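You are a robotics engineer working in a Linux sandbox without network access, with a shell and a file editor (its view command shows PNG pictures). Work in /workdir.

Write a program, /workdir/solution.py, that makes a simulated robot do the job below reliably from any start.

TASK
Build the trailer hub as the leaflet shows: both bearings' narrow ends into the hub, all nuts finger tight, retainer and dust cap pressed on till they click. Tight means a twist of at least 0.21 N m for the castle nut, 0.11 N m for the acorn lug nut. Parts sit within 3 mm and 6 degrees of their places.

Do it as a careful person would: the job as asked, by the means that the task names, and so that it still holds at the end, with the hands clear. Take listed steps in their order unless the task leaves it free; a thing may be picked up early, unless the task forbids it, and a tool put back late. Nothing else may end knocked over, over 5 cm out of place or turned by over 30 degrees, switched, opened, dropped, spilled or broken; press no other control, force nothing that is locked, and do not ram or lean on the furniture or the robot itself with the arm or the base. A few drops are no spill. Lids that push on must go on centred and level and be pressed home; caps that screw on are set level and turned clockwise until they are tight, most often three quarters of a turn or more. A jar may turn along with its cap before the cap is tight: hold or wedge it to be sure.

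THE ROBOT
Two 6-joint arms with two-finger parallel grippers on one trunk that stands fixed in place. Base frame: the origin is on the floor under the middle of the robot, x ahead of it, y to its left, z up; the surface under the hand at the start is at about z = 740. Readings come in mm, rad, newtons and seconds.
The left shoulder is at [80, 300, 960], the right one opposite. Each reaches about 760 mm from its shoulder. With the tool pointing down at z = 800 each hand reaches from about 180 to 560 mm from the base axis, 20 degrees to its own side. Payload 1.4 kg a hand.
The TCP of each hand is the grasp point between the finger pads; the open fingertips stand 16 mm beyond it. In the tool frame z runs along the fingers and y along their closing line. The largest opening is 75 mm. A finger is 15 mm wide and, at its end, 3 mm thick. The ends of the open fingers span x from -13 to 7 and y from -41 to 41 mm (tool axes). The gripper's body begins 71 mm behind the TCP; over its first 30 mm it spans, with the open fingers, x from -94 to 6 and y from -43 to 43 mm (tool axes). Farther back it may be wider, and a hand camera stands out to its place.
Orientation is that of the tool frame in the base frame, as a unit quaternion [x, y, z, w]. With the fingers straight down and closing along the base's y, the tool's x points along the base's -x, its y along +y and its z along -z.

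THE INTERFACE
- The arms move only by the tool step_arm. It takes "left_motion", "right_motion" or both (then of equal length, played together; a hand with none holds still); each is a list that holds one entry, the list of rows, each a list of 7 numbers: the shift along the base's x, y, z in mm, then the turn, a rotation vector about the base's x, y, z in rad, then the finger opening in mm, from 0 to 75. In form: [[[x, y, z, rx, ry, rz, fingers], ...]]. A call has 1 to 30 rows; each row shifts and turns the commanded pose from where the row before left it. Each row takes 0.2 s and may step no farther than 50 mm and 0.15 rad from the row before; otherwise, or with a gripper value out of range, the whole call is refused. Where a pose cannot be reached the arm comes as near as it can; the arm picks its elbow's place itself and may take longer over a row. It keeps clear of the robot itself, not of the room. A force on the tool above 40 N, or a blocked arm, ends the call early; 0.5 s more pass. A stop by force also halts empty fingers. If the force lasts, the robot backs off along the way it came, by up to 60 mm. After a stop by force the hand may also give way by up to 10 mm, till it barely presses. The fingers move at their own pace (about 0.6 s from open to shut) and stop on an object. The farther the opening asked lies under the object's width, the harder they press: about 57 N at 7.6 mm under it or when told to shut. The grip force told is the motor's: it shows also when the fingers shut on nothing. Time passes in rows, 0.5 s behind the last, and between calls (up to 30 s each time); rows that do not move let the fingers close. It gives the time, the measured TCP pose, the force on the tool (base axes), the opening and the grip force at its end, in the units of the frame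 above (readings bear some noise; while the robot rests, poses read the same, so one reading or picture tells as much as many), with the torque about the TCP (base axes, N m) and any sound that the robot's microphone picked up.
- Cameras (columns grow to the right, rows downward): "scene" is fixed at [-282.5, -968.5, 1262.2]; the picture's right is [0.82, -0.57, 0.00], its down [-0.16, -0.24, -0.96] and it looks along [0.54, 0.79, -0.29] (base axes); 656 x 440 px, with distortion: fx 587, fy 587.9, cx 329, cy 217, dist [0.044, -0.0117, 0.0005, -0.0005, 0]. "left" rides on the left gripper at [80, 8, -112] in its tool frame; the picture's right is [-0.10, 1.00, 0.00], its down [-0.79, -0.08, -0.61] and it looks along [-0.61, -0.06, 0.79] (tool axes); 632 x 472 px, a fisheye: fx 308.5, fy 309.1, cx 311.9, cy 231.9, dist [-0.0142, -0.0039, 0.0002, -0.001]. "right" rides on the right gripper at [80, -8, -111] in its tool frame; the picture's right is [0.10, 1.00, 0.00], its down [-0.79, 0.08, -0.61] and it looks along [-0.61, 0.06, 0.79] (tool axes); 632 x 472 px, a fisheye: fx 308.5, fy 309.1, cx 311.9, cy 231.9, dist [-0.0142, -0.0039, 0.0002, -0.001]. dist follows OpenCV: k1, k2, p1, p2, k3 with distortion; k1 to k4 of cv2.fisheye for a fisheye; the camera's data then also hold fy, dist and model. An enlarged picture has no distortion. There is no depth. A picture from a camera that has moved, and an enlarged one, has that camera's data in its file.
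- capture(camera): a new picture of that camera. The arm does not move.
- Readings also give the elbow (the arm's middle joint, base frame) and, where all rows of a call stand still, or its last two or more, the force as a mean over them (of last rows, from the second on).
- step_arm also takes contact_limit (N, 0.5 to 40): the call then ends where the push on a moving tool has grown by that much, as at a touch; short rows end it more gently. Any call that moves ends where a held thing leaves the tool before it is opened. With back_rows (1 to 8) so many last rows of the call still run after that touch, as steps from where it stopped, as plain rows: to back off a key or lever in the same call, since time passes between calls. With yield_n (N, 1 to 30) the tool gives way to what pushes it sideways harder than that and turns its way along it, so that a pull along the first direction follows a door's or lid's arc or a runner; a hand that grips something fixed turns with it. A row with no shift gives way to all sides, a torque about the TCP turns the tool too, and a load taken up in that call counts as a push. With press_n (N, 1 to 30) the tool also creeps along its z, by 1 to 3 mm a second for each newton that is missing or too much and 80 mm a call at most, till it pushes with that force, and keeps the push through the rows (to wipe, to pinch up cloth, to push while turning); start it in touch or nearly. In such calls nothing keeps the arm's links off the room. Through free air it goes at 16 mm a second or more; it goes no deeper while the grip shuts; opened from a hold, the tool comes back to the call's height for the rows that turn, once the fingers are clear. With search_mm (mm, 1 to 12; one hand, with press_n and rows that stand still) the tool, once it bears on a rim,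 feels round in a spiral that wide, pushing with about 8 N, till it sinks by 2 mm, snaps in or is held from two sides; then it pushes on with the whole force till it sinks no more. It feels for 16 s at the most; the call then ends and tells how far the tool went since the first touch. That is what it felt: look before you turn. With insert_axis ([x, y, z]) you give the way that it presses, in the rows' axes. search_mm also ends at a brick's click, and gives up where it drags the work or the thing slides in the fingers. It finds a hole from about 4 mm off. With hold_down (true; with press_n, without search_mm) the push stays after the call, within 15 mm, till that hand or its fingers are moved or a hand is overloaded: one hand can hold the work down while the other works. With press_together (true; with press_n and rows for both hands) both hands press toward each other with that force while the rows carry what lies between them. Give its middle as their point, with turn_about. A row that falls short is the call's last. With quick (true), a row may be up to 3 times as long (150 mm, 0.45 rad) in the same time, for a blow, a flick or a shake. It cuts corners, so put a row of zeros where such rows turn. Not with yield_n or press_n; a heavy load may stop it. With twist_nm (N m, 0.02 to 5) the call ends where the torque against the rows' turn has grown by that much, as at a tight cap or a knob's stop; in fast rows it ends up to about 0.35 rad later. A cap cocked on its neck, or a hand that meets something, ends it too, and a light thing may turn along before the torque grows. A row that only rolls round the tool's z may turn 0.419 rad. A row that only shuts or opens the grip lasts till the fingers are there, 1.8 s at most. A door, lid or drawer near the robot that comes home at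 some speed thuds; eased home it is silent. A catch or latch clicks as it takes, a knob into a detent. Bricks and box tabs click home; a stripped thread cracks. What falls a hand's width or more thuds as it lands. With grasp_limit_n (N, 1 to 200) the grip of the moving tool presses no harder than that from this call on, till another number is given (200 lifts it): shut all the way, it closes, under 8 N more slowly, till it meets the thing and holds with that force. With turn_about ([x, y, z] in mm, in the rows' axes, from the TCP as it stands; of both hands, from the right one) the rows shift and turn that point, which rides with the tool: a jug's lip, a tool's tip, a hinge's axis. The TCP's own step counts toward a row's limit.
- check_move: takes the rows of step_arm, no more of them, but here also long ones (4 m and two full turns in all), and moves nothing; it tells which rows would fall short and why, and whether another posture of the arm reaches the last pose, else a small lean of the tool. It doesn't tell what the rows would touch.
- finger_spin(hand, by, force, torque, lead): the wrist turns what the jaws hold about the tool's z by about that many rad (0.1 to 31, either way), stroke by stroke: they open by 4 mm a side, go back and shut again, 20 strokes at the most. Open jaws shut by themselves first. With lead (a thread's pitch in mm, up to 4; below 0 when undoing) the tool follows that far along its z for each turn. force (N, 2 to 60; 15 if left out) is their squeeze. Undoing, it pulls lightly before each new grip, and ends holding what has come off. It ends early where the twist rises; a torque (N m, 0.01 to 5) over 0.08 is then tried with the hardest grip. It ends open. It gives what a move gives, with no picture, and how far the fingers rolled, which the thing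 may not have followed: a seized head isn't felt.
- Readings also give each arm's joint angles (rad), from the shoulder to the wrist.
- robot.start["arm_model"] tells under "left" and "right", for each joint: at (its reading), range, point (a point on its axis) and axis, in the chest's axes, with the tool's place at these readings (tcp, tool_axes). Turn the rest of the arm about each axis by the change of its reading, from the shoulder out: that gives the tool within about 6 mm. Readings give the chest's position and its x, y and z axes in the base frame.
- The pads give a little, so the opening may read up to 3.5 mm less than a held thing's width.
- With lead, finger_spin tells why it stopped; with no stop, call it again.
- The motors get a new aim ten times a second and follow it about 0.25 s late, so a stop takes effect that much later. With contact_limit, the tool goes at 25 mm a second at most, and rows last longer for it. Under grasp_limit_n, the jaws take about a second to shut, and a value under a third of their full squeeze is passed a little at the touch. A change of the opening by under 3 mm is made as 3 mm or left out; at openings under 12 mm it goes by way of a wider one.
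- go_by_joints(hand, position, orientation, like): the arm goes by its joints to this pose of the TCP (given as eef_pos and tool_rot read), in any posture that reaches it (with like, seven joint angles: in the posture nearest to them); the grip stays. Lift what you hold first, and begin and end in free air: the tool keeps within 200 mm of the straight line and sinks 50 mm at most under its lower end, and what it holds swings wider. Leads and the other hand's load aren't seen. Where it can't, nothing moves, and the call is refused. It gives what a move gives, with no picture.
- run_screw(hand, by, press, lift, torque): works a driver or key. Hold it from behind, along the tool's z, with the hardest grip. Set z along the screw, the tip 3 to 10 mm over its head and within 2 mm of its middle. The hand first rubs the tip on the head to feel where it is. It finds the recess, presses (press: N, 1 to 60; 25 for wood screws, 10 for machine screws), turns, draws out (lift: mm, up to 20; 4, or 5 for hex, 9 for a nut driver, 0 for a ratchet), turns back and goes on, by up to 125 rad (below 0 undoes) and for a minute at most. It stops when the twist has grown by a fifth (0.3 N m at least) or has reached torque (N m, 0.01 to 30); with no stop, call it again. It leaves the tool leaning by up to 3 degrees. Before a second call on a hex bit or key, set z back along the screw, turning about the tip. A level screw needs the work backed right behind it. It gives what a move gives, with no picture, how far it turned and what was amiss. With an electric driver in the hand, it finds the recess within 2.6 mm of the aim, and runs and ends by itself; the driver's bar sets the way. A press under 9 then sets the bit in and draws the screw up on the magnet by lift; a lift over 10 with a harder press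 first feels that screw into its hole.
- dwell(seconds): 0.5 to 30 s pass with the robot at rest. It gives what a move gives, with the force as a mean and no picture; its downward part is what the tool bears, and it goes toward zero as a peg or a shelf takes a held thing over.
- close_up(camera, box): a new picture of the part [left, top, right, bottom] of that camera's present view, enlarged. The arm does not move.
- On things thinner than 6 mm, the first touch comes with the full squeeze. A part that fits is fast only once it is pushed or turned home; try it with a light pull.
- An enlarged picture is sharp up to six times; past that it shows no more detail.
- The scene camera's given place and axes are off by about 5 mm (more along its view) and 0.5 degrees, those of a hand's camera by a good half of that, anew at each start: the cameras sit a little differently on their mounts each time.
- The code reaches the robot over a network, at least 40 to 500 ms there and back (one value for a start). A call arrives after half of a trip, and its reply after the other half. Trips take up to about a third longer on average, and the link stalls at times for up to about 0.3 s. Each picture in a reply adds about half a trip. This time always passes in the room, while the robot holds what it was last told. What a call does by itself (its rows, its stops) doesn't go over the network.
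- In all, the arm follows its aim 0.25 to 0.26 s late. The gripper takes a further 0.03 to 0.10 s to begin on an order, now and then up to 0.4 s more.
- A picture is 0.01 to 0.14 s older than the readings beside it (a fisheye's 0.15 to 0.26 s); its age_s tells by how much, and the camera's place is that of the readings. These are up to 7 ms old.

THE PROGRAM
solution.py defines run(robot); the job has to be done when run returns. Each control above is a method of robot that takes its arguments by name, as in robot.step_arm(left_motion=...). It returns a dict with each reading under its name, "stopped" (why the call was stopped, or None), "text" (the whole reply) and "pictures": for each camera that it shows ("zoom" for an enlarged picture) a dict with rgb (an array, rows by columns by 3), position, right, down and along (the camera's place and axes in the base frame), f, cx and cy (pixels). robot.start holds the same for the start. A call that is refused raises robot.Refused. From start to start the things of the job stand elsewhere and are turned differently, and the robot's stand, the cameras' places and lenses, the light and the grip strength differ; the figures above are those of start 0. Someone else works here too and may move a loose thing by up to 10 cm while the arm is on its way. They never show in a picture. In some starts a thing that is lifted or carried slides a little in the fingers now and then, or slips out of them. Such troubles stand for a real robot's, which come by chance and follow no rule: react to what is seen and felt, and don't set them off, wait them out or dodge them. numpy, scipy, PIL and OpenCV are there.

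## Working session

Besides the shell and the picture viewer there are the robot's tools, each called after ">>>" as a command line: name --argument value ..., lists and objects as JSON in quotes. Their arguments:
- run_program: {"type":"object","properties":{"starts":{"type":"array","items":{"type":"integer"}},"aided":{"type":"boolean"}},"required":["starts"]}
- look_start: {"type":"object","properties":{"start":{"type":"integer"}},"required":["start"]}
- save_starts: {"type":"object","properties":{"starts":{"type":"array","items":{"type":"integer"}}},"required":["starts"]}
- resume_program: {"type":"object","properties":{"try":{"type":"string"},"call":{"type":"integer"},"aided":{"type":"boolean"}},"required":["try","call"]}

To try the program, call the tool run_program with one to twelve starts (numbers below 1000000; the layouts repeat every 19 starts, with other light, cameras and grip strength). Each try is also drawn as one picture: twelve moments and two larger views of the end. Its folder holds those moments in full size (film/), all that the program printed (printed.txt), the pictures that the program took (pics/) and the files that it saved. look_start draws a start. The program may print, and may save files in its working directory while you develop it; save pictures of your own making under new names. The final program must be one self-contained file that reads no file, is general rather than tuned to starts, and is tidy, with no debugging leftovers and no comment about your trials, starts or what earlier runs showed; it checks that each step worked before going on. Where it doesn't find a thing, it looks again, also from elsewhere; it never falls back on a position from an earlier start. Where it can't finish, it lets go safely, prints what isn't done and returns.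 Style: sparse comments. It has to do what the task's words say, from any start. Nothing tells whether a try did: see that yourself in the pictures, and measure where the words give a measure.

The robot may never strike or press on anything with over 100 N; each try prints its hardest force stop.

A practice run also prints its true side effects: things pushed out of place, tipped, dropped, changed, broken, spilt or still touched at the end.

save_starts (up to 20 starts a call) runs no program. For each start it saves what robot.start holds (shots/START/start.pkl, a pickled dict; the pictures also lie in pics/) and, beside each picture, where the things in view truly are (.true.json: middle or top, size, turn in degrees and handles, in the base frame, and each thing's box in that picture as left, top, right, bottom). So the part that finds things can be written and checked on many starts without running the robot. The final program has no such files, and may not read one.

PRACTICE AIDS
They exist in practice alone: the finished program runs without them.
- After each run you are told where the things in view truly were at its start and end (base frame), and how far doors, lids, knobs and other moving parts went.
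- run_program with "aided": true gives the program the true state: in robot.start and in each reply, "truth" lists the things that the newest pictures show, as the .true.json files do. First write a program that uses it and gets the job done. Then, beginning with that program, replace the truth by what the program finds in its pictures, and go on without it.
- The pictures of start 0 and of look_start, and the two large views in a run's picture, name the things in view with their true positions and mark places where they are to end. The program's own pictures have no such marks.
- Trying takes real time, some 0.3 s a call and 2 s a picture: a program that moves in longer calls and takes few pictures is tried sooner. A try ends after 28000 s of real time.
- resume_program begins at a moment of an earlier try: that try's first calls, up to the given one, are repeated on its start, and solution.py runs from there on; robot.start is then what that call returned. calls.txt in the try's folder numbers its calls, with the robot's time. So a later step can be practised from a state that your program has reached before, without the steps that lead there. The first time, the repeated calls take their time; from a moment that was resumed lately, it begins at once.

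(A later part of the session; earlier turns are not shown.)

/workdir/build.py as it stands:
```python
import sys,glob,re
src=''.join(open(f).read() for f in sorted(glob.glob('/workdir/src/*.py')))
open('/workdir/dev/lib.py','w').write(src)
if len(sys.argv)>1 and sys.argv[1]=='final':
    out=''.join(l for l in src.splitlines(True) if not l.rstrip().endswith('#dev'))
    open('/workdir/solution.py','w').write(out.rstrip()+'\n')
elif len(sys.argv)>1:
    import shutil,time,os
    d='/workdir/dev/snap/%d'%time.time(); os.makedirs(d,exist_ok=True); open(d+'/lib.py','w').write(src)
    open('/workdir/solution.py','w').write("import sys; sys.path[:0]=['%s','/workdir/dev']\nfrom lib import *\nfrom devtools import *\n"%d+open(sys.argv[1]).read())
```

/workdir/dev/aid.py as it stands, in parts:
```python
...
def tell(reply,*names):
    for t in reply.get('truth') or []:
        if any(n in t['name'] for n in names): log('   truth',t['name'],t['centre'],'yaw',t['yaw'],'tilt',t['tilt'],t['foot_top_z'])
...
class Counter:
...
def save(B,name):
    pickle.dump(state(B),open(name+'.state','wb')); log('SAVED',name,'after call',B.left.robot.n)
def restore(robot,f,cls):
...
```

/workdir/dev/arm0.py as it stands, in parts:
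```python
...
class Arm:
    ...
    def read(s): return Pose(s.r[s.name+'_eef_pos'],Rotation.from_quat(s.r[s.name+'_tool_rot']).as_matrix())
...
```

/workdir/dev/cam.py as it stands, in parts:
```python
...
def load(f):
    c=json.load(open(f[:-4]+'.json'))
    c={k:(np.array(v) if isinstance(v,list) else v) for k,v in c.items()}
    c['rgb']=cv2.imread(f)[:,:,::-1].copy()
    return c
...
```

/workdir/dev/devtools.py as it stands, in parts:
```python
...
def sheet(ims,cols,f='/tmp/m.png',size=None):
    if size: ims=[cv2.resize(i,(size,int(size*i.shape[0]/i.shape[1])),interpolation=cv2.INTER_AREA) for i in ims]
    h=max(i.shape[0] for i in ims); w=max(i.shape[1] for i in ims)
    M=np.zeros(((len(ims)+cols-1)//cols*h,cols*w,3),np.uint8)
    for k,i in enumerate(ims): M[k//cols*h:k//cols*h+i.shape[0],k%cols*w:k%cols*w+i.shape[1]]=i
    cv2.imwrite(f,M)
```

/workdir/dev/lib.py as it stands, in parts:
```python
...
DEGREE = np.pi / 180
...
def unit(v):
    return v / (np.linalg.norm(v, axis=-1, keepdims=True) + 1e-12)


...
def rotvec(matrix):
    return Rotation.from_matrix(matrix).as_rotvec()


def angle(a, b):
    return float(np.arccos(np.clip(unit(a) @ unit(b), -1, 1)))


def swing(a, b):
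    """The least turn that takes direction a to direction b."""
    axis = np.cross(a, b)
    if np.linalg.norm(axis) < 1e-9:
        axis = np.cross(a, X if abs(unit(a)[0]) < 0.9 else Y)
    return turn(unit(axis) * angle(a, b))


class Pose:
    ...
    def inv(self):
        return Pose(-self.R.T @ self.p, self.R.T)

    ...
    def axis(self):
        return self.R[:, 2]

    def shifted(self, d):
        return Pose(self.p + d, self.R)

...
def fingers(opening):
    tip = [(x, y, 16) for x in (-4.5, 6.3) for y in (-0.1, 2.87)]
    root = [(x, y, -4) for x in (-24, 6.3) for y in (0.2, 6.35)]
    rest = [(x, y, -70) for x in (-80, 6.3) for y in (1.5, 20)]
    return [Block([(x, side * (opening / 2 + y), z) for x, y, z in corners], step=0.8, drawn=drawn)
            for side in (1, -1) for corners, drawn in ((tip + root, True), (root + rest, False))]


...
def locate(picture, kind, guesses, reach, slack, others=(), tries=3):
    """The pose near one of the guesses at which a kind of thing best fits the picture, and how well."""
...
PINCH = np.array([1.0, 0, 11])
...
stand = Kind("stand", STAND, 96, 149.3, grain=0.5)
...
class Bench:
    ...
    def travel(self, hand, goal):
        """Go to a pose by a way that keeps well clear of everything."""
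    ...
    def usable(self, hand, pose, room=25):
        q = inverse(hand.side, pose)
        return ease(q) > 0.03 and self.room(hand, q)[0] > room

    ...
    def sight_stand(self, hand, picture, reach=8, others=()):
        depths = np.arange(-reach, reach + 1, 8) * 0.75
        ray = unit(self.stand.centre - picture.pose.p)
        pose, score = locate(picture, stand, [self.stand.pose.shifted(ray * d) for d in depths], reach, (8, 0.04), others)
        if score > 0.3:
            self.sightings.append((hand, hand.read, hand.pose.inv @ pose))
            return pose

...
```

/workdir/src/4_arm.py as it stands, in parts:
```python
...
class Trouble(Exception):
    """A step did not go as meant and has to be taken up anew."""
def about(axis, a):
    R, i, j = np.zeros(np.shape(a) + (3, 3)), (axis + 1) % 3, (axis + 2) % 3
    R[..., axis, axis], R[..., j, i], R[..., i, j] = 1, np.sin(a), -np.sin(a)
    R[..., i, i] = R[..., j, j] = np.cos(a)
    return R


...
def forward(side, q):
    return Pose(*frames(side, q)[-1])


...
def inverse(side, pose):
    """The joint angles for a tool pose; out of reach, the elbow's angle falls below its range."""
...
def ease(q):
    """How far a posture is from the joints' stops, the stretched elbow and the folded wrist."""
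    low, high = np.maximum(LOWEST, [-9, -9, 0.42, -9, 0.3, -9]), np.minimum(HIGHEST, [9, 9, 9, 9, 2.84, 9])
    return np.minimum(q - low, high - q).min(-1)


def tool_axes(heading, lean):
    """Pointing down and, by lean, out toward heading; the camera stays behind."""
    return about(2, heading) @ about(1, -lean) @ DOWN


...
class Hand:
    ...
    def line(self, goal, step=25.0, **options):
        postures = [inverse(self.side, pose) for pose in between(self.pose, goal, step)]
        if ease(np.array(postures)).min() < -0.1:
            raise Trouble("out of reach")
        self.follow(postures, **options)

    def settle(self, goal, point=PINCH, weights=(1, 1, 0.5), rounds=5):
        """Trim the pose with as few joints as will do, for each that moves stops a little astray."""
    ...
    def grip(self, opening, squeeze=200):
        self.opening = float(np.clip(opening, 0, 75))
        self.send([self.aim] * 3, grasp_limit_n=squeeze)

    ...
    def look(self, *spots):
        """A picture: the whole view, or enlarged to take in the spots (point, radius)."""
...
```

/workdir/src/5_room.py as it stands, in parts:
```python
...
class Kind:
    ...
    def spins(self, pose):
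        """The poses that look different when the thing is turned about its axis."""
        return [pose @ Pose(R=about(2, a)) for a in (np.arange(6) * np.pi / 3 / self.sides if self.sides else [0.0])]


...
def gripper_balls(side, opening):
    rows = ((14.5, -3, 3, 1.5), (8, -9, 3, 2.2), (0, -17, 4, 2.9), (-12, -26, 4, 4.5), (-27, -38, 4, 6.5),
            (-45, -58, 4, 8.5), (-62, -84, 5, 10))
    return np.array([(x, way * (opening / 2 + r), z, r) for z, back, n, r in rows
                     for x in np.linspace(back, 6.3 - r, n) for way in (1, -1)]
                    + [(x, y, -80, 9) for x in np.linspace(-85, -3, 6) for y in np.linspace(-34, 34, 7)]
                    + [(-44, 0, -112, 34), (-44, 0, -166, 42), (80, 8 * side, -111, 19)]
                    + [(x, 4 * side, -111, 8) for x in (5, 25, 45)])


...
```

View /tmp/m.png

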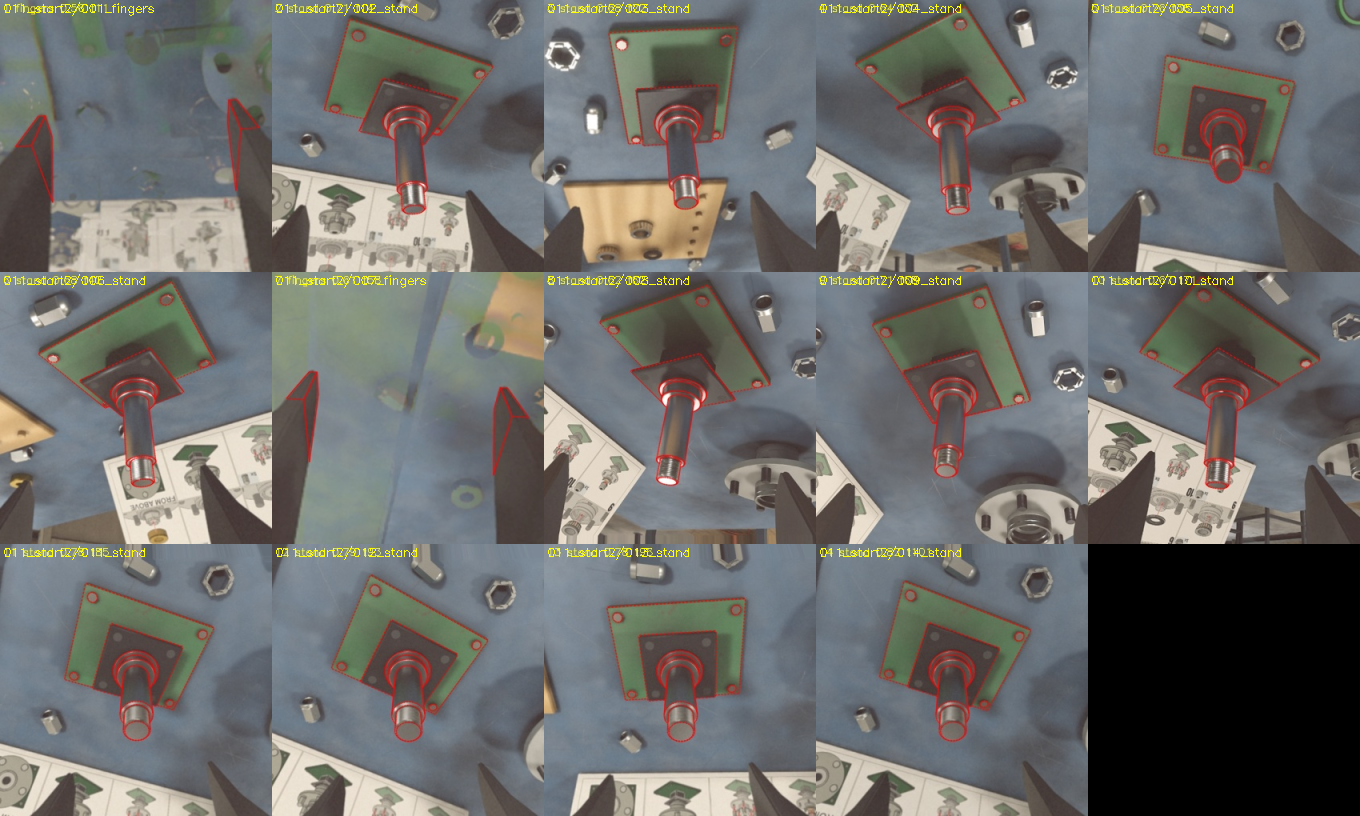

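```bash
cd /workdir && cat > src/7_skills.py <<'E'
# ---------------------------------------------------------------- taking and setting down

def tip_depth(lean):
    return 5 * math.cos(lean) + 5.4 * abs(math.sin(lean))


class Handling(Bench):
    def grasps(self, thing, leans):
        """(lean, tool pose) pairs with the jaws square to the thing's sides."""
        kind, pose = thing.kind, thing.pose
        for lean in leans:
            if kind is lug and pose.axis[2] < 0.6:
                heading = math.atan2(pose.axis[1], pose.axis[0])
                rest = swing(np.array([math.cos(heading), math.sin(heading), 0]), pose.axis)
                axes, point = [rest @ tool_axes(heading + a, lean) for a in (0, np.pi)], pose @ (kind.pinch * Z)
            else:
                step = 60 if kind.sides == 6 else 20
                axes = [pose.R @ tool_axes(a * DEGREE, lean) for a in range(0, 360, step)]
                point = pose @ (max(kind.pinch, tip_depth(lean) + 1.2 if kind is not washer else 0) * Z)
            for R in axes:
                yield lean, Pose(point - R @ PINCH, R)

    def rate_grasp(self, hand, thing, tool, gape):
        postures = np.array([inverse(hand.side, tool.shifted(h * Z)) for h in (0, 12, 25, 45)])
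        if ease(postures).min() < 0.03:
            return None
        room = self.room(hand, postures, thing.kind.width + gape, skip=[thing], laden=False)
        return room

    def see(self, hand, thing, picture, reach=8):
        others = [(fingers(hand.width), hand.pose)]
        ray = unit(thing.centre - picture.pose.p)
        guesses = [g.shifted(ray * d) for g in thing.kind.spins(thing.pose) for d in (0, -8, 8)]
        pose, score = locate(picture, thing.kind, guesses, reach, (4, 0.06), others)
        log('  see', thing.kind.name, pose.p - thing.pose.p, 'z', pose.p[2], 'tilt', angle(pose.axis, Z) / DEGREE, score)  #dev
        return pose if score > 0.3 else None

    def feel(self, hand, picture):
        """Measure anew how the held thing sits in the fingers."""
        kind, guess = hand.held.kind, hand.pose @ hand.hold
        pose, score = locate(picture, kind, kind.spins(guess) if kind is hub else [guess], 5, (3, 0.08), [(fingers(hand.width), hand.pose)])
        hold = hand.pose.inv @ pose
        log('  feel', kind.name, hold.p - hand.hold.p, rotvec(swing(hand.hold.axis, hold.axis)) / DEGREE, score, 'w', hand.width)  #dev
        hand.hold = hold

    def take(self, hand, thing, tool, gape=16, squeeze=200):
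        kind = thing.kind
        hold = tool.inv @ thing.pose
        hand.opening = min(75, kind.width + gape)
        self.travel(hand, tool.shifted(45 * Z))
        for height, reach in ((45, 20), (14, 6)):
            if height < 45:
                hand.line(tool.shifted(height * Z), rest=2)
            pose = self.see(hand, thing, hand.look((thing.centre, kind.span + reach + 12)), reach)
            if pose is None:
                raise Trouble("lost " + kind.name)
            if not kind.sides:
                pose = Pose(pose.p, swing(thing.pose.axis, pose.axis) @ thing.pose.R)
            else:
                pose = min((pose @ Pose(R=about(2, 2 * np.pi * k / kind.sides)) for k in range(kind.sides)), key=lambda p: angle(p.R[:, 0], thing.pose.R[:, 0]))
            thing.pose = pose
            tool = pose @ hold.inv
        hand.line(tool.shifted(2 * Z), step=6, rest=2)
        hand.settle(tool, weights=(1, 1, 1), rounds=3)
        before = hand.pose
        hand.grip(0, squeeze)
        hand.held, hand.hold = thing, hand.pose.inv @ thing.pose
        log('  gripped', kind.name, 'w', hand.width, hand.reply[hand.name + '_gripper_force'], 'miss', before.inv @ tool.p, 'moved', before.inv @ hand.pose.p)  #dev
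        hand.line(hand.pose.shifted(40 * Z), step=12, rest=2)
        log('  lifted w', hand.width, hand.force)  #dev

    def placings(self, hand, hold, base, heights, kind):
        """Tool poses that set a held thing on an axis, each with its postures at these heights."""
        for heading in np.arange(0, 360, 10) * DEGREE:
            part = base @ Pose(R=about(2, heading))
            postures = np.array([inverse(hand.side, part @ Pose(h * Z) @ hold.inv) for h in heights])
            if ease(postures).min() > 0.05:
                yield part, postures

    def align(self, hand, sight, spot, height, tolerance=0.5):
        for _ in range(5):
            kind = hand.held.kind
            picture = hand.look((hand.pose @ hand.hold @ (kind.middle * Z), kind.span + 10), spot)
            self.feel(hand, picture)
            part = hand.pose @ hand.hold
            target = sight(picture, [(fingers(hand.width), hand.pose), (kind.shape, part)])
            miss, tilt = target.inv @ part.p - height * Z, angle(part.axis, target.axis)
            log('  align', miss, tilt / DEGREE)  #dev
            if np.linalg.norm(miss[:2]) < tolerance and abs(miss[2]) < 1.5 and tilt < 1.3 * DEGREE:
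                break
            goal = Pose(target @ (height * Z), swing(part.axis, target.axis) @ part.R) @ hand.hold.inv
            near = np.linalg.norm(miss) < 3 and tilt < 2 * DEGREE
            if not near:
                hand.line(goal, step=10, rest=2)
            hand.settle(goal, hand.hold.p)
            if near:
                break
        return target

    def lower(self, hand, target, height, step=4):
        part = hand.pose @ hand.hold
        goal = Pose(target @ (height * Z), part.R) @ hand.hold.inv
        hand.line(goal, step=step, rest=2)
        now = target.inv @ (hand.pose @ hand.hold.p)
        log('  lower to', height, 'at', now, 'F', hand.force, 'w', hand.width, hand.reply.get('sound'), [l for l in hand.reply['text'].split('\n') if 'sound' in l or 'micro' in l])  #dev
        return now[2]


E
cat >> dev/aid.py <<'E'
def choose(B,h,thing,heights,leans,base=None,want=10,gape=16):
    best=None; base=base or B.stand.pose
    for lean,tool in B.grasps(thing,np.array(leans)*DEGREE):
        room=B.rate_grasp(h,thing,tool,gape)
        if room is None or room.min()<0.3: continue
        hold=tool.inv@thing.pose
        pl=list(B.placings(h,hold,base,heights,thing.kind))
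        if not pl: continue
        q=inverse(h.side,tool)
        cost=abs(lean/DEGREE-want)/10+abs(q[5])*.5-min(ease(q),.4)*3-min(room[1:].min(),10)*.1
        if best is None or cost<best[0]: best=cost,lean,tool,room
    log('choose',thing.kind.name,best and (best[1]/DEGREE,best[3],inverse(h.side,best[2])))
    return best[2]
def bring(B,h,heights,base=None):
    base=base or B.stand.pose
    pl=[(min(ease(qs).min(),.4)*3-abs(qs[0][5])*.3,part,qs) for part,qs in B.placings(h,h.hold,base,heights,h.held.kind) if B.room(h,qs,laden=False).min()>1]
    _,part,qs=max(pl,key=lambda a:a[0]); log('bring',qs[0],B.room(h,qs,laden=False))
    B.travel(h,forward(h.side,qs[0]))
def release(B,h,up):
    t=h.held; t.pose=h.pose@h.hold
    h.grip(h.width+9); h.held=None; B.things.remove(t); B.mounted.append(t); log('released',h.reply['text'][-200:].replace('\n','|') if 'sound' in h.reply['text'] else '')
    h.line(h.pose.shifted(up*Z),step=12)
    return t
def find(B,kind): return [t for t in B.things if t.kind is kind][0]
def standsight(B,h):
    def f(picture,others):
        p=B.sight_stand(h,picture,6,others+[(t.kind.shape,t.pose) for t in B.mounted])
        log('  stand',None if p is None else p@(140*Z)-B.stand.pose@(140*Z))
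        return p or B.stand.pose
    return f
E
cat > dev/x2.py <<'E'
from aid import *
def run(robot):
    robot=Counter(robot); B=restore(robot,'/workdir/runs/011_start2/calibrated.state',Handling); h=B.left
    spot=(B.stand.centre,110); sight=standsight(B,h)
    t=find(B,seal); B.take(h,t,choose(B,h,t,[162,100,58],[-15],want=-15))
    bring(B,h,[162,100,58]); T=B.align(h,sight,spot,158,2); B.lower(h,T,74,15); T=B.align(h,sight,spot,72)
    B.lower(h,T,63); B.lower(h,T,55); release(B,h,100); h.look(spot); tell(vars(h),'seal')
    t=find(B,inner); B.take(h,t,choose(B,h,t,[162,100,68],[0,10,20,30],want=0))
    bring(B,h,[162,100,68]); T=B.align(h,sight,spot,154,1); B.lower(h,T,135); T=B.align(h,sight,spot,134)
    B.lower(h,T,124); B.lower(h,T,100,8); B.lower(h,T,72,8); B.lower(h,T,65); release(B,h,90); h.look(spot); tell(vars(h),'bearing','seal')
    save(B,'inner')
    t=find(B,hub); B.take(h,t,choose(B,h,t,[160,100,57],[10,20],want=10))
    h.settle(h.pose); log(h.aim-h.read)
    save(B,'hub')
    h.look(); B.feel(h,h.look((h.pose@h.hold@(50*Z),90)))
E
python3 build.py dev/x2.py
```

```text
(no output)
```

>>> resume_program --try "011_start2" --call 35 --aided true

```text
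start 2: the program crashed; ended at 92 s after 10 calls; force stops 0; side effects: wj seal is still touched; picture: runs/012_start2/film.png
truly, at the start (base frame, mm): hub grease seal middle [244.0, 370.0, 745.0], turned -85.0 degrees; tapered hub bearing middle [337.0, -32.0, 757.0], turned -138.0 degrees; alloy wheel hub middle [392.0, 498.0, 777.0], turned 173.0 degrees; tapered hub bearing middle [266.0, -113.0, 757.0], turned -94.0 degrees; spindle washer middle [350.0, -130.0, 759.0], turned -94.0 degrees; castle nut middle [294.0, 305.0, 748.0], turned 57.0 degrees; nut retainer middle [568.0, -88.0, 747.0], turned 147.0 degrees; hub dust cap middle [252.0, 497.0, 758.0], turned 118.0 degrees; acorn lug nut middle [307.0, 225.0, 750.0], turned 170.0 degrees; acorn lug nut middle [437.0, -206.0, 750.0], turned 149.0 degrees; acorn lug nut middle [486.0, -3.0, 750.0], turned -9.0 degrees; acorn lug nut middle [235.0, 125.0, 750.0], turned -42.0 degrees; acorn lug nut middle [533.0, 172.0, 750.0], turned 120.0 degrees; hub parts board middle [347.0, -44.0, 749.0], turned -94.0 degrees; leaflet middle [707.0, 279.0, 873.0], turned -93.0 degrees
truly, at the end (base frame, mm): hub grease seal middle [253.0, 372.0, 782.0], turned -87.0 degrees; tapered hub bearing middle [337.0, -32.0, 757.0], turned -138.0 degrees; alloy wheel hub middle [392.0, 498.0, 777.0], turned 173.0 degrees; tapered hub bearing middle [266.0, -113.0, 757.0], turned -94.0 degrees; spindle washer middle [350.0, -130.0, 759.0], turned -94.0 degrees; castle nut middle [294.0, 305.0, 748.0], turned 57.0 degrees; nut retainer middle [568.0, -88.0, 747.0], turned 147.0 degrees; hub dust cap middle [252.0, 497.0, 758.0], turned 118.0 degrees; acorn lug nut middle [307.0, 225.0, 750.0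], turned 170.0 degrees; acorn lug nut middle [437.0, -206.0, 750.0], turned 149.0 degrees; acorn lug nut middle [486.0, -3.0, 750.0], turned -9.0 degrees; acorn lug nut middle [235.0, 125.0, 750.0], turned -42.0 degrees; acorn lug nut middle [533.0, 172.0, 750.0], turned 120.0 degrees; hub parts board middle [347.0, -44.0, 749.0], turned -94.0 degrees
Traceback (most recent call last):
  File "solution.py", line 9, in run
    bring(B,h,[162,100,58]); T=B.align(h,sight,spot,158,2); B.lower(h,T,74,15); T=B.align(h,sight,spot,72)
    ~~~~~^^^^^^^^^^^^^^^^^^
  File "/workdir/dev/aid.py", line 57, in bring
    _,part,qs=max(pl,key=lambda a:a[0]); log('bring',qs[0],B.room(h,qs,laden=False))
              ~~~^^^^^^^^^^^^^^^^^^^^^^
ValueError: max() iterable argument is empty
```

```bash
cd /workdir && cat > m.sh <<'E'
#!/bin/bash
# m.sh run cols size [first last]
python3 - "$@" <<'P'
import sys,glob,cv2; sys.path.insert(0,'/workdir/dev')
from devtools import sheet
r=glob.glob('/workdir/runs/'+sys.argv[1]+'*')[0]; fs=sorted(glob.glob(r+'/tr/*.jpg'))
if len(sys.argv)>5: fs=[f for f in fs if int(sys.argv[4])<=int(f.split('/')[-1][:3])<=int(sys.argv[5])]
elif len(sys.argv)>4: fs=[f for f in fs if any(k in f.split('/')[-1] for k in sys.argv[4].split(','))]
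sheet([cv2.imread(f) for f in fs],int(sys.argv[2]),size=int(sys.argv[3]))
P
E
chmod +x m.sh; cut -c1-200 runs/012_start2/log.txt; ./m.sh 012 4 340
```

```text
  78.1 choose grease seal (np.float64(-14.999999999999998), array([ 1.71, 11.12, 21.97, 34.57], dtype=float32), array([-0.33,  0.55,  2.21,  0.64,  1.59, -0.07]))
  78.1   travel left [247.68 370.99 802.99] attempts 0 n 18
  81.0   see grease seal [ 4.22 -1.21 -0.03] z 740.17 tilt 1.25 0.83
  83.0   see grease seal [ 1.37 -1.24 -0.37] z 739.80 tilt 0.83 0.75
  84.8    settle [ 3.69  1.12 -1.75  0.23 -0.64 -0.11] [  0.     0.     0.   -16.55   0.     0.  ]
  85.9    settle [ 3.72  1.01 -1.76  0.13 -0.67 -0.1 ] [  0.     0.     0.   -16.55   0.     1.71]
  87.0    settle [ 2.95  0.55 -1.89  0.08 -0.5  -0.13] [  0.     0.     0.   -13.66  -2.21   0.  ]
  89.8   gripped grease seal w 21.80 53.00 miss [-3.01  0.26  0.92] moved [-1.44 -0.59 -0.45]
  91.7   lifted w 21.80 [-0.1  0.  -1.4]
```

View /tmp/m.png

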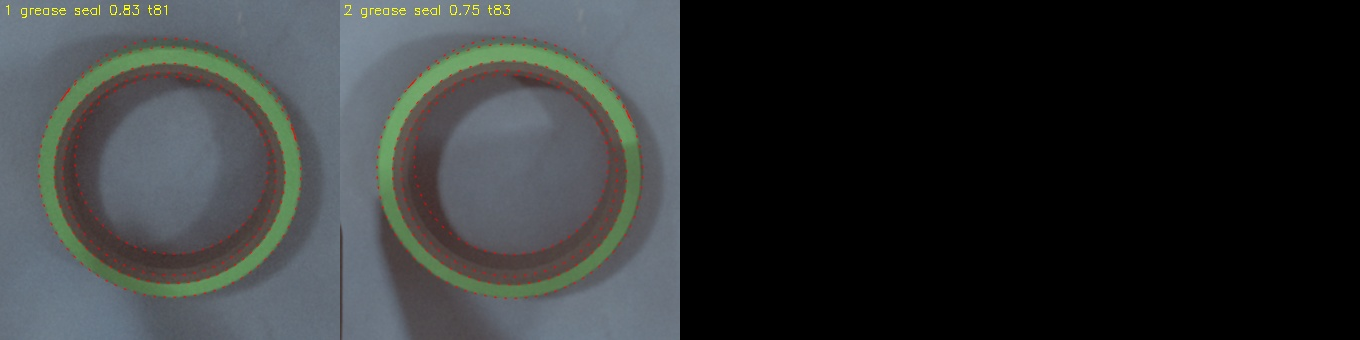

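```bash
cd /workdir && ls runs/012_start2/film; python3 -c "
import cv2
im=cv2.imread('runs/012_start2/film.png'); print(im.shape)"
```

```text
00_0s.png
01_5s.png
02_22s.png
03_29s.png
04_36s.png
05_42s.png
06_54s.png
07_62s.png
08_68s.png
09_78s.png
10_90s.png
11_92s.png
(1000, 1280, 3)
```

View /workdir/runs/012_start2/film.png

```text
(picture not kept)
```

```bash
cd /workdir && cat > dev/x3.py <<'E'
from aid import *
def run(robot):
    robot=Counter(robot); B=restore(robot,'/workdir/runs/011_start2/calibrated.state',Handling); h=B.left
    h.opening=30
    for lean in (0,-15,-30,-42,15,30,45):
        R=tool_axes(0.2,lean*DEGREE); P=np.array([340+max(lean,0)*3,385,740.])
        if lean<-20: R=tool_axes(-1.2,lean*DEGREE); P=np.array([300,400,740.])
        g=Pose(P+[0,0,22]-R@PINCH,R)
        if not B.usable(h,g,2): log('skip',lean,ease(inverse(1,g)),B.room(h,inverse(1,g))); continue
        B.travel(h,g); h.line(g.shifted(-22*Z),step=3,rest=2)
        log('lean',lean,'pinch z',(h.pose@PINCH)[2]-740,'model',tip_depth(lean*DEGREE),h.force,rotvec(h.pose.R@R.T)/DEGREE)
        h.line(g.shifted(20*Z))
    t=find(B,seal); tool=choose(B,h,t,[162,100,68],[0],want=0)
    h.opening=66; B.travel(h,tool.shifted(40*Z)); pose=B.see(h,t,h.look((t.centre,50)),15); tool=tool.shifted(pose.p-t.pose.p+[0,0,1.5]); t.pose=pose
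    h.line(tool,step=6,rest=2); h.settle(tool,rounds=2)
    for w in (52,48,45,40):
        h.grip(w); log(w,h.width,h.reply['left_gripper_force'])
    h.look((t.centre,45)); h.grip(0); h.look((t.centre,45)); h.grip(60)
    for f in (2,4,8):
        h.grip(0,f); h.grip(0,f); log('limit',f,h.width,h.reply['left_gripper_force'],h.reply['time_s']); h.grip(60)
E
python3 build.py dev/x3.py; cd /tmp; python3 - <<'E'
import sys; sys.path.insert(0,'/workdir/dev')
from aid import *
class R: start=pickle.load(open('/workdir/shots/2/start.pkl','rb'))
B=restore(R,'/workdir/runs/011_start2/calibrated.state',Handling); h=B.left; h.opening=50
t=find(B,seal)
for lean in (-25,-15,0,10):
    _,tool=next(B.grasps(t,[lean*DEGREE])); hold=tool.inv@t.pose
    print(lean,[B.room(h,qs,laden=False).round(0) for p,qs in B.placings(h,hold,B.stand.pose,[162,100,58],seal)][::3])
E
```

```text
-25 [array([32., 25.,  8.], dtype=float32), array([32., 25.,  8.], dtype=float32), array([32., 25.,  8.], dtype=float32), array([32., 25.,  8.], dtype=float32), array([32., 25.,  8.], dtype=float32)]
-15 [array([32., 25.,  8.], dtype=float32), array([32., 25.,  8.], dtype=float32), array([32., 25.,  8.], dtype=float32), array([32., 25.,  8.], dtype=float32), array([32., 25.,  8.], dtype=float32), array([32., 25.,  8.], dtype=float32)]
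0 [array([32., 25., -3.], dtype=float32), array([32., 25., -3.], dtype=float32), array([32., 25., -3.], dtype=float32), array([32., 25., -3.], dtype=float32), array([32., 25., -3.], dtype=float32), array([32., 25., -3.], dtype=float32), array([32., 25., -3.], dtype=float32), array([32., 25., -3.], dtype=float32)]
10 [array([32., 25., -2.], dtype=float32), array([32., 25., -2.], dtype=float32), array([32., 25., -2.], dtype=float32), array([32., 25., -2.], dtype=float32), array([32., 25., -2.], dtype=float32), array([32., 25., -2.], dtype=float32), array([32., 25., -2.], dtype=float32), array([32., 25., -2.], dtype=float32)]
```

>>> resume_program --try "011_start2" --call 35 --aided true

```text
start 2: the program ran to its end; ended at 143 s after 34 calls; force stops 0; side effects: none; picture: runs/013_start2/film.png
truly, at the start (base frame, mm): hub grease seal middle [244.0, 370.0, 745.0], turned -85.0 degrees; tapered hub bearing middle [337.0, -32.0, 757.0], turned -138.0 degrees; alloy wheel hub middle [392.0, 498.0, 777.0], turned 173.0 degrees; tapered hub bearing middle [266.0, -113.0, 757.0], turned -94.0 degrees; spindle washer middle [350.0, -130.0, 759.0], turned -94.0 degrees; castle nut middle [294.0, 305.0, 748.0], turned 57.0 degrees; nut retainer middle [568.0, -88.0, 747.0], turned 147.0 degrees; hub dust cap middle [252.0, 497.0, 758.0], turned 118.0 degrees; acorn lug nut middle [307.0, 225.0, 750.0], turned 170.0 degrees; acorn lug nut middle [437.0, -206.0, 750.0], turned 149.0 degrees; acorn lug nut middle [486.0, -3.0, 750.0], turned -9.0 degrees; acorn lug nut middle [235.0, 125.0, 750.0], turned -42.0 degrees; acorn lug nut middle [533.0, 172.0, 750.0], turned 120.0 degrees; hub parts board middle [347.0, -44.0, 749.0], turned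 -94.0 degrees; leaflet middle [707.0, 279.0, 873.0], turned -93.0 degrees
truly, at the end (base frame, mm): hub grease seal middle [243.0, 370.0, 745.0], turned -79.0 degrees; tapered hub bearing middle [337.0, -32.0, 757.0], turned -138.0 degrees; alloy wheel hub middle [392.0, 498.0, 777.0], turned 173.0 degrees; tapered hub bearing middle [266.0, -113.0, 757.0], turned -94.0 degrees; spindle washer middle [350.0, -130.0, 759.0], turned -94.0 degrees; castle nut middle [294.0, 305.0, 748.0], turned 57.0 degrees; nut retainer middle [568.0, -88.0, 747.0], turned 147.0 degrees; hub dust cap middle [252.0, 497.0, 758.0], turned 118.0 degrees; acorn lug nut middle [307.0, 225.0, 750.0], turned 170.0 degrees; acorn lug nut middle [437.0, -206.0, 750.0], turned 149.0 degrees; acorn lug nut middle [486.0, -3.0, 750.0], turned -9.0 degrees; acorn lug nut middle [235.0, 125.0, 750.0], turned -42.0 degrees; acorn lug nut middle [533.0, 172.0, 750.0], turned 120.0 degrees; hub parts board middle [347.0, -44.0, 749.0], turned -94.0 degrees
```

```bash
cd /workdir && grep -v "settle\|travel" runs/013_start2/log.txt | cut -c1-200; cat > raw.sh <<'E'
#!/bin/bash
# raw.sh run cols size n n n
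python3 - "$@" <<'P'
import sys,glob,cv2,pickle,numpy as np; sys.path.insert(0,'/workdir/dev')
from devtools import sheet
r=glob.glob('/workdir/runs/'+sys.argv[1]+'*')[0]; fs=sorted(glob.glob(r+'/raw/*.pkl'))
if len(sys.argv)>4: fs=[fs[int(k)-(int(k)>0)] for k in sys.argv[4:]]
ims=[]
for f in fs:
    d=pickle.load(open(f,'rb')); im=(255*(d['data']['rgb'][:,:,::-1]/255.)**.75).astype(np.uint8).copy(); cv2.putText(im,'%s t%.0f'%(f[-7:-4],d['t']),(5,25),0,0.8,(0,255,255),2); ims.append(im)
sheet(ims,int(sys.argv[2]),size=int(sys.argv[3]))
P
E
chmod +x raw.sh; ./raw.sh 013 3 400
```

```text
  78.1 skip 0 0.96 [-2.49]
  78.1 skip -15 0.61 [-10.39]
  84.1 lean -30 pinch z 9.12 model 7.03 [-2.1 -3.2  7.9] [-0.25 -0.61  0.6 ]
  85.4 skip -42 0.65 [-4.65]
  91.6 lean 15 pinch z 7.03 model 6.23 [-3.1 -1.2 10.1] [-0.09  0.35  0.03]
  98.3 lean 30 pinch z 7.43 model 7.03 [-8.3 -1.9 14.4] [-0.14  0.63  0.21]
 104.2 lean 45 pinch z 6.93 model 7.35 [-11.4  -2.3  15.2] [-0.21  0.56  0.08]
 105.4 choose grease seal (np.float64(0.0), array([ 1.4 , 13.4 , 23.13, 25.21], dtype=float32), array([-0.47,  0.31,  2.51,  0.32,  1.57,  0.49]))
 110.7   see grease seal [ 5.25  0.65 -0.98] z 739.22 tilt 1.26 0.83
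 117.3 52 52.50 0.10
 119.1 48 48.60 0.00
 120.4 45 44.80 0.60
 122.4 40 38.40 1.00
 129.9 limit 2 31.00 2.70 129.90
 135.0 limit 4 29.40 3.30 135.00
 141.3 limit 8 27.20 5.00 141.30
```

View /tmp/m.png

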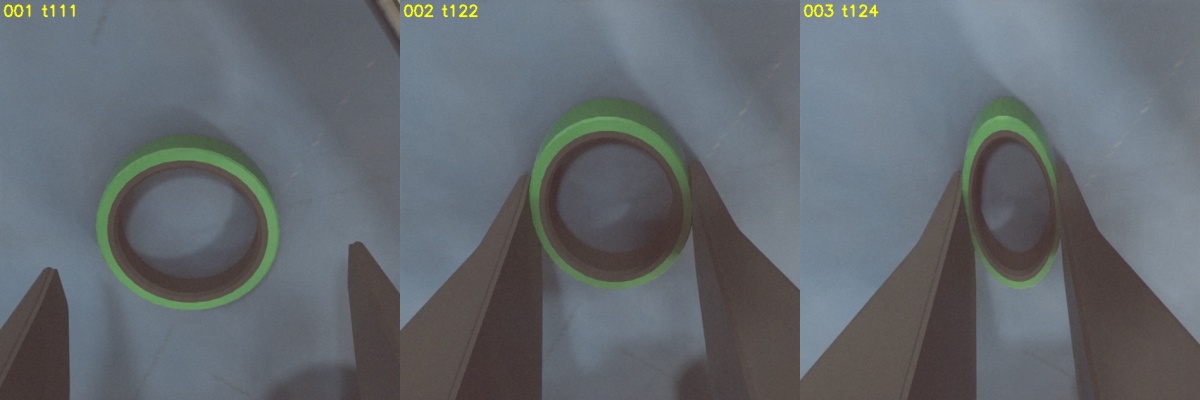

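```bash
cd /workdir
python3 - <<'E'
s=open('src/7_skills.py').read()
s=s.replace("return 5 * math.cos(lean) + 5.4 * abs(math.sin(lean))","return 5.3 * math.cos(lean) + max(6 * math.sin(lean), -9.5 * math.sin(lean))")
s=s.replace("tip_depth(lean) + 1.2 if","tip_depth(lean) + 2 if")
s=s.replace("hand.grip(0, squeeze)","hand.grip(46 if kind is seal else 0, squeeze)")
open('src/7_skills.py','w').write(s)
s=open('src/5_room.py').read()
s=s.replace("((14.5, -3, 3, 1.5), (8, -9, 3, 2.2)","((14.8, -6.5, 3, 1.5), (8, -11, 3, 2.2)")
open('src/5_room.py','w').write(s)
s=open('dev/x2.py').read()
s=s.replace("release(B,h,100); h.look(spot)","release(B,h,20); h.look((B.stand.pose@(65*Z),45)); h.line(h.pose.shifted(80*Z))").replace("B.lower(h,T,63); B.lower(h,T,55);","B.lower(h,T,66); h.look((B.stand.pose@(65*Z),45)); tell(vars(h),'seal');")
open('dev/x2.py','w').write(s)
E
python3 build.py dev/x2.py
```

```text
(no output)
```

>>> resume_program --try "011_start2" --call 35 --aided true

```text
start 2: the program crashed; ended at 178 s after 80 calls; force stops 0; side effects: none; picture: runs/014_start2/film.png
truly, at the start (base frame, mm): hub grease seal middle [244.0, 370.0, 745.0], turned -85.0 degrees; tapered hub bearing middle [337.0, -32.0, 757.0], turned -138.0 degrees; alloy wheel hub middle [392.0, 498.0, 777.0], turned 173.0 degrees; tapered hub bearing middle [266.0, -113.0, 757.0], turned -94.0 degrees; spindle washer middle [350.0, -130.0, 759.0], turned -94.0 degrees; castle nut middle [294.0, 305.0, 748.0], turned 57.0 degrees; nut retainer middle [568.0, -88.0, 747.0], turned 147.0 degrees; hub dust cap middle [252.0, 497.0, 758.0], turned 118.0 degrees; acorn lug nut middle [307.0, 225.0, 750.0], turned 170.0 degrees; acorn lug nut middle [437.0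, -206.0, 750.0], turned 149.0 degrees; acorn lug nut middle [486.0, -3.0, 750.0], turned -9.0 degrees; acorn lug nut middle [235.0, 125.0, 750.0], turned -42.0 degrees; acorn lug nut middle [533.0, 172.0, 750.0], turned 120.0 degrees; hub parts board middle [347.0, -44.0, 749.0], turned -94.0 degrees; leaflet middle [707.0, 279.0, 873.0], turned -93.0 degrees
truly, at the end (base frame, mm): hub grease seal middle [250.0, 373.0, 745.0], turned -88.0 degrees; tapered hub bearing middle [299.0, -44.0, 757.0], turned -139.0 degrees; alloy wheel hub middle [392.0, 498.0, 777.0], turned 173.0 degrees; tapered hub bearing middle [228.0, -125.0, 757.0], turned -95.0 degrees; spindle washer middle [312.0, -142.0, 759.0], turned -95.0 degrees; castle nut middle [294.0, 305.0, 748.0], turned 57.0 degrees; nut retainer middle [568.0, -88.0, 747.0], turned 147.0 degrees; hub dust cap middle [252.0, 497.0, 758.0], turned 118.0 degrees; acorn lug nut middle [307.0, 225.0, 750.0], turned 170.0 degrees; acorn lug nut middle [436.0, -216.0, 750.0], turned 143.0 degrees; acorn lug nut middle [509.0, -8.0, 750.0], turned 173.0 degrees; acorn lug nut middle [235.0, 125.0, 750.0], turned -42.0 degrees; acorn lug nut middle [533.0, 172.0, 750.0], turned 120.0 degrees; hub parts board middle [309.0, -56.0, 749.0], turned -95.0 degrees
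Traceback (most recent call last):
  File "solution.py", line 12, in run
    bring(B,h,[162,100,68]); T=B.align(h,sight,spot,154,1); B.lower(h,T,135); T=B.align(h,sight,spot,134)
    ~~~~~^^^^^^^^^^^^^^^^^^
  File "/workdir/dev/aid.py", line 57, in bring
    _,part,qs=max(pl,key=lambda a:a[0]); log('bring',qs[0],B.room(h,qs,laden=False))
              ~~~^^^^^^^^^^^^^^^^^^^^^^
ValueError: max() iterable argument is empty
```

```bash
cd /workdir && grep -v "settle\|travel" runs/014_start2/log.txt | cut -c1-200; ./raw.sh 014 5 270
```

```text
  78.1 choose grease seal (np.float64(-14.999999999999998), array([ 2.67, 12.76, 23.91, 36.09], dtype=float32), array([-0.33,  0.55,  2.21,  0.65,  1.59, -0.07]))
  81.0   see grease seal [ 4.4  -1.07  0.13] z 740.33 tilt 1.10 0.84
  83.0   see grease seal [ 1.07 -1.35 -0.48] z 739.85 tilt 1.01 0.75
  89.8   gripped grease seal w 46.10 0.10 miss [ 1.21 -0.5   0.15] moved [-1.4  -0.01 -0.52]
  91.6   lifted w 46.10 [-0.3  0.9 -0.4]
  91.6 bring [-0.09  0.32  1.75  1.1   1.33  1.46] [21.97 10.09  3.34]
  96.2   feel grease seal [ 0.96  4.25 -0.84] [-4.92  3.55 -1.22] 0.15 w 46.10
  96.2   stand [ 0.21 -0.25 -2.85]
  96.2   align [-3.97  0.7   7.  ] 5.45
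  99.1   feel grease seal [-4.94  0.16 -1.63] [-0.16  0.31 -0.06] 0.13 w 46.10
  99.1   stand [ 0.3   0.45 -2.62]
  99.1   align [-1.11  5.66  0.08] 0.27
 102.0   feel grease seal [-3.26  0.33 -2.42] [3.14 1.11 0.44] 0.12 w 46.10
 102.0   stand [ 0.4   0.26 -2.22]
 102.0   align [-2.2   4.92  1.71] 3.11
 104.9   feel grease seal [ 0.78 -3.9  -5.44] [ 1.92 -0.99  0.34] 0.13 w 46.10
 104.9   stand [-0.08 -0.04 -2.12]
 104.9   align [2.43 1.26 5.44] 2.43
 110.0   feel grease seal [-2.58  3.22 -5.61] [-2.96  0.99 -0.52] 0.10 w 46.10
 110.0   stand [ 0.11  1.03 -2.02]
 110.0   align [-4.82  2.37  4.65] 3.08
 115.2   lower to 74 at [-5.7  -1.04 81.36] F [-2.6  2.8 10.5] w 46.40 None []
 115.2   feel grease seal [ 2.51 -1.18  1.84] [1.23 0.64 0.16] 0.13 w 46.40
 115.2   stand [ 2.7   0.01 -3.55]
 115.2   align [-8.72 -2.17  9.37] 1.26
 122.9   feel grease seal [ 1.84 -3.81  0.52] [-2.8  -0.4  -0.39] 0.17 w 47.00
 122.9   stand [ 3.39  0.18 -4.35]
 122.9   align [-5.69 -5.92  9.66] 5.18
 130.4   feel grease seal [-2.43  3.    2.  ] [-0.75 -5.36  0.34] 0.19 w 47.40
 130.4   stand [ 3.06  1.11 -6.23]
 130.4   align [-4.79 -2.55  4.79] 4.34
 137.8   feel grease seal [-2.94  4.22 -0.64] [ 3.25 -0.3   0.84] 0.23 w 47.40
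 137.8   stand [ 4.18  4.74 -2.94]
 137.8   align [-6.13 -3.93  0.88] 2.32
 145.1   feel grease seal [ 2.45 -0.25  4.94] [ 3.04 -0.24  0.78] 0.23 w 47.40
 145.1   stand [ 3.81  0.56 -2.98]
 145.1   align [-3.33 -0.75 -2.38] 2.36
 153.9   lower to 66 at [ 0.47  1.94 70.22] F [-8.7  2.5 32.7] w 47.40 None []
 153.9    truth hub grease seal [250.0, 373.0, 745.0] yaw -88.00 tilt 0 [740.0, 750.0]
 155.7 released 
 159.1    truth hub grease seal [250.0, 373.0, 745.0] yaw -88.00 tilt 0 [740.0, 750.0]
 159.1 choose inner bearing (np.float64(0.0), array([11.75, 23.75, 36.75, 40.  ], dtype=float32), array([ 0.89,  1.  ,  1.19,  0.95,  1.57, -0.12]))
 165.1   see inner bearing [ -6.56 -15.86   4.59] z 754.34 tilt 0.85 0.64
 167.2   see inner bearing [-1.34 -1.48 -0.1 ] z 754.24 tilt 1.08 0.71
 176.3   gripped inner bearing w 0.00 41.00 miss [ 30.09 -12.84  -1.14] moved [ 12.24 -18.5    0.11]
 178.2   lifted w 0.00 [-1.6  1.7 -0.1]
```

View /tmp/m.png

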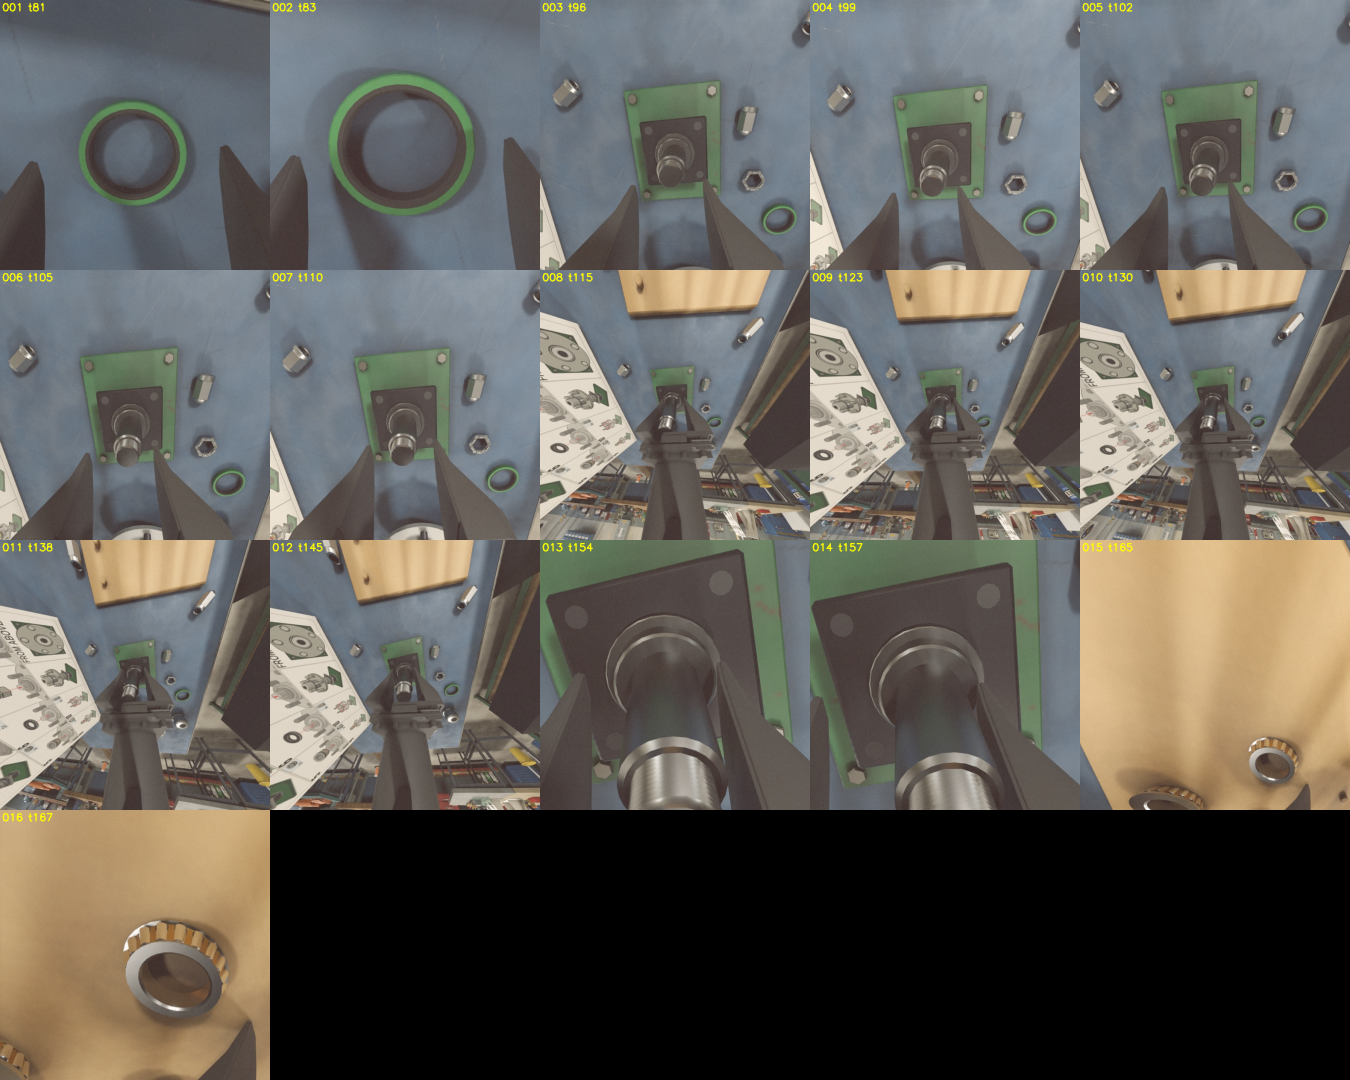

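```bash
cd /workdir && tail -32 runs/014_start2/log.txt | cut -c1-160 | grep -v "feel\|stand\|truth"; grep -n "settle" runs/014_start2/log.txt | sed -n 1,5p
```

```text
 134.5    settle [ 2.45  7.59 -2.7   1.35 -0.81  0.65] [ -7.95   8.65   0.   -15.3   29.95   0.  ]
 135.6    settle [ 1.81  7.21 -2.81  1.25 -0.69  0.72] [ -8.05  10.    -0.   -13.3   27.59   0.  ]
 136.7    settle [ 2.37  7.17 -2.6   1.26 -0.97  0.98] [ -7.88   8.42  -0.   -14.33  27.7    4.35]
 137.8   align [-6.13 -3.93  0.88] 2.32
 139.6    settle [ 0.18 -0.46 -1.99 -0.27 -0.47  0.5 ] [ 0.   12.15  0.   -8.58 -3.01  1.03]
 140.7    settle [ 1.9  -0.05 -0.64 -0.14 -1.03  0.55] [  0.     2.81   0.   -10.03   0.     2.98]
 141.8    settle [ 2.36 -0.04 -0.94 -0.12 -1.32  0.6 ] [  0.     4.26   0.   -13.5    0.     0.  ]
 142.9    settle [ 2.2  -0.11 -0.75 -0.1  -1.45  0.72] [  0.     3.09   0.   -11.93   0.     1.89]
 144.0    settle [ 2.16 -0.15 -1.43 -0.06 -1.77  0.8 ] [  0.     7.24  -0.   -15.73  -2.15  -6.51]
 145.1   align [-3.33 -0.75 -2.38] 2.36
 147.0    settle [-1.95 -3.71  0.5  -0.46  0.03  0.1 ] [  5.1    0.     0.     7.43 -10.86   0.  ]
 148.1    settle [-1.83 -4.04  0.52 -0.63 -0.11  0.13] [  4.81   0.     0.     7.03 -13.42   0.  ]
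 149.2    settle [-2.1  -4.06  0.31 -0.63 -0.11  0.13] [  6.02   0.     0.     7.67 -10.98   0.  ]
 150.2    settle [-1.99 -3.36  0.31 -0.63 -0.11  0.18] [  0.     2.54   0.     6.84 -19.    -3.55]
 151.4    settle [-0.21 -4.36  0.8  -0.58 -0.74  0.23] [  4.21  -0.     0.     0.   -17.33  -3.78]
 153.9   lower to 66 at [ 0.47  1.94 70.22] F [-8.7  2.5 32.7] w 47.40 None []
 155.7 released 
 159.1 choose inner bearing (np.float64(0.0), array([11.75, 23.75, 36.75, 40.  ], dtype=float32), array([ 0.89,  1.  ,  1.19,  0.95,  1.57, -0.12]))
 159.1   travel left [337.53 -32.85 813.05] attempts 14 n 42
 165.1   see inner bearing [ -6.56 -15.86   4.59] z 754.34 tilt 0.85 0.64
 167.2   see inner bearing [-1.34 -1.48 -0.1 ] z 754.24 tilt 1.08 0.71
 171.0    settle [-89.31  18.66  -9.36   1.73  17.92  -1.9 ] [  14.86  -44.74   34.06  294.6  -293.68   22.48]
 172.1    settle [-86.77  18.19  -9.87   2.22  17.21  -3.02] [  17.6   -34.5    27.47  284.67 -277.5     0.  ]
 173.4    settle [-34.    16.8   -4.2    3.07   6.29  -2.58] [ 12.08   0.    19.11 110.62 -80.14 -81.55]
 176.3   gripped inner bearing w 0.00 41.00 miss [ 30.09 -12.84  -1.14] moved [ 12.24 -18.5    0.11]
 178.2   lifted w 0.00 [-1.6  1.7 -0.1]
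5:  85.0    settle [ 2.77  1.63 -0.82  0.14 -0.25 -0.05] [  0.    -2.34   0.   -11.22   3.08  -3.43]
6:  86.0    settle [ 1.52  0.95  0.13  0.04 -0.    0.01] [ 0.   -3.29  0.   -4.2   0.   -7.18]
7:  87.2    settle [1.06 0.19 0.18 0.14 0.16 0.14] [ 0.   -2.34  0.   -2.24  0.    4.19]
15:  98.0    settle [-0.33  1.01 -0.42 -0.16  0.41 -0.08] [ 0.    2.09  0.    0.    5.03 -2.5 ]
16:  99.1    settle [-0.33 -0.24  0.17 -0.48  0.36 -0.05] [0. 0. 0. 0. 0. 0.]
```

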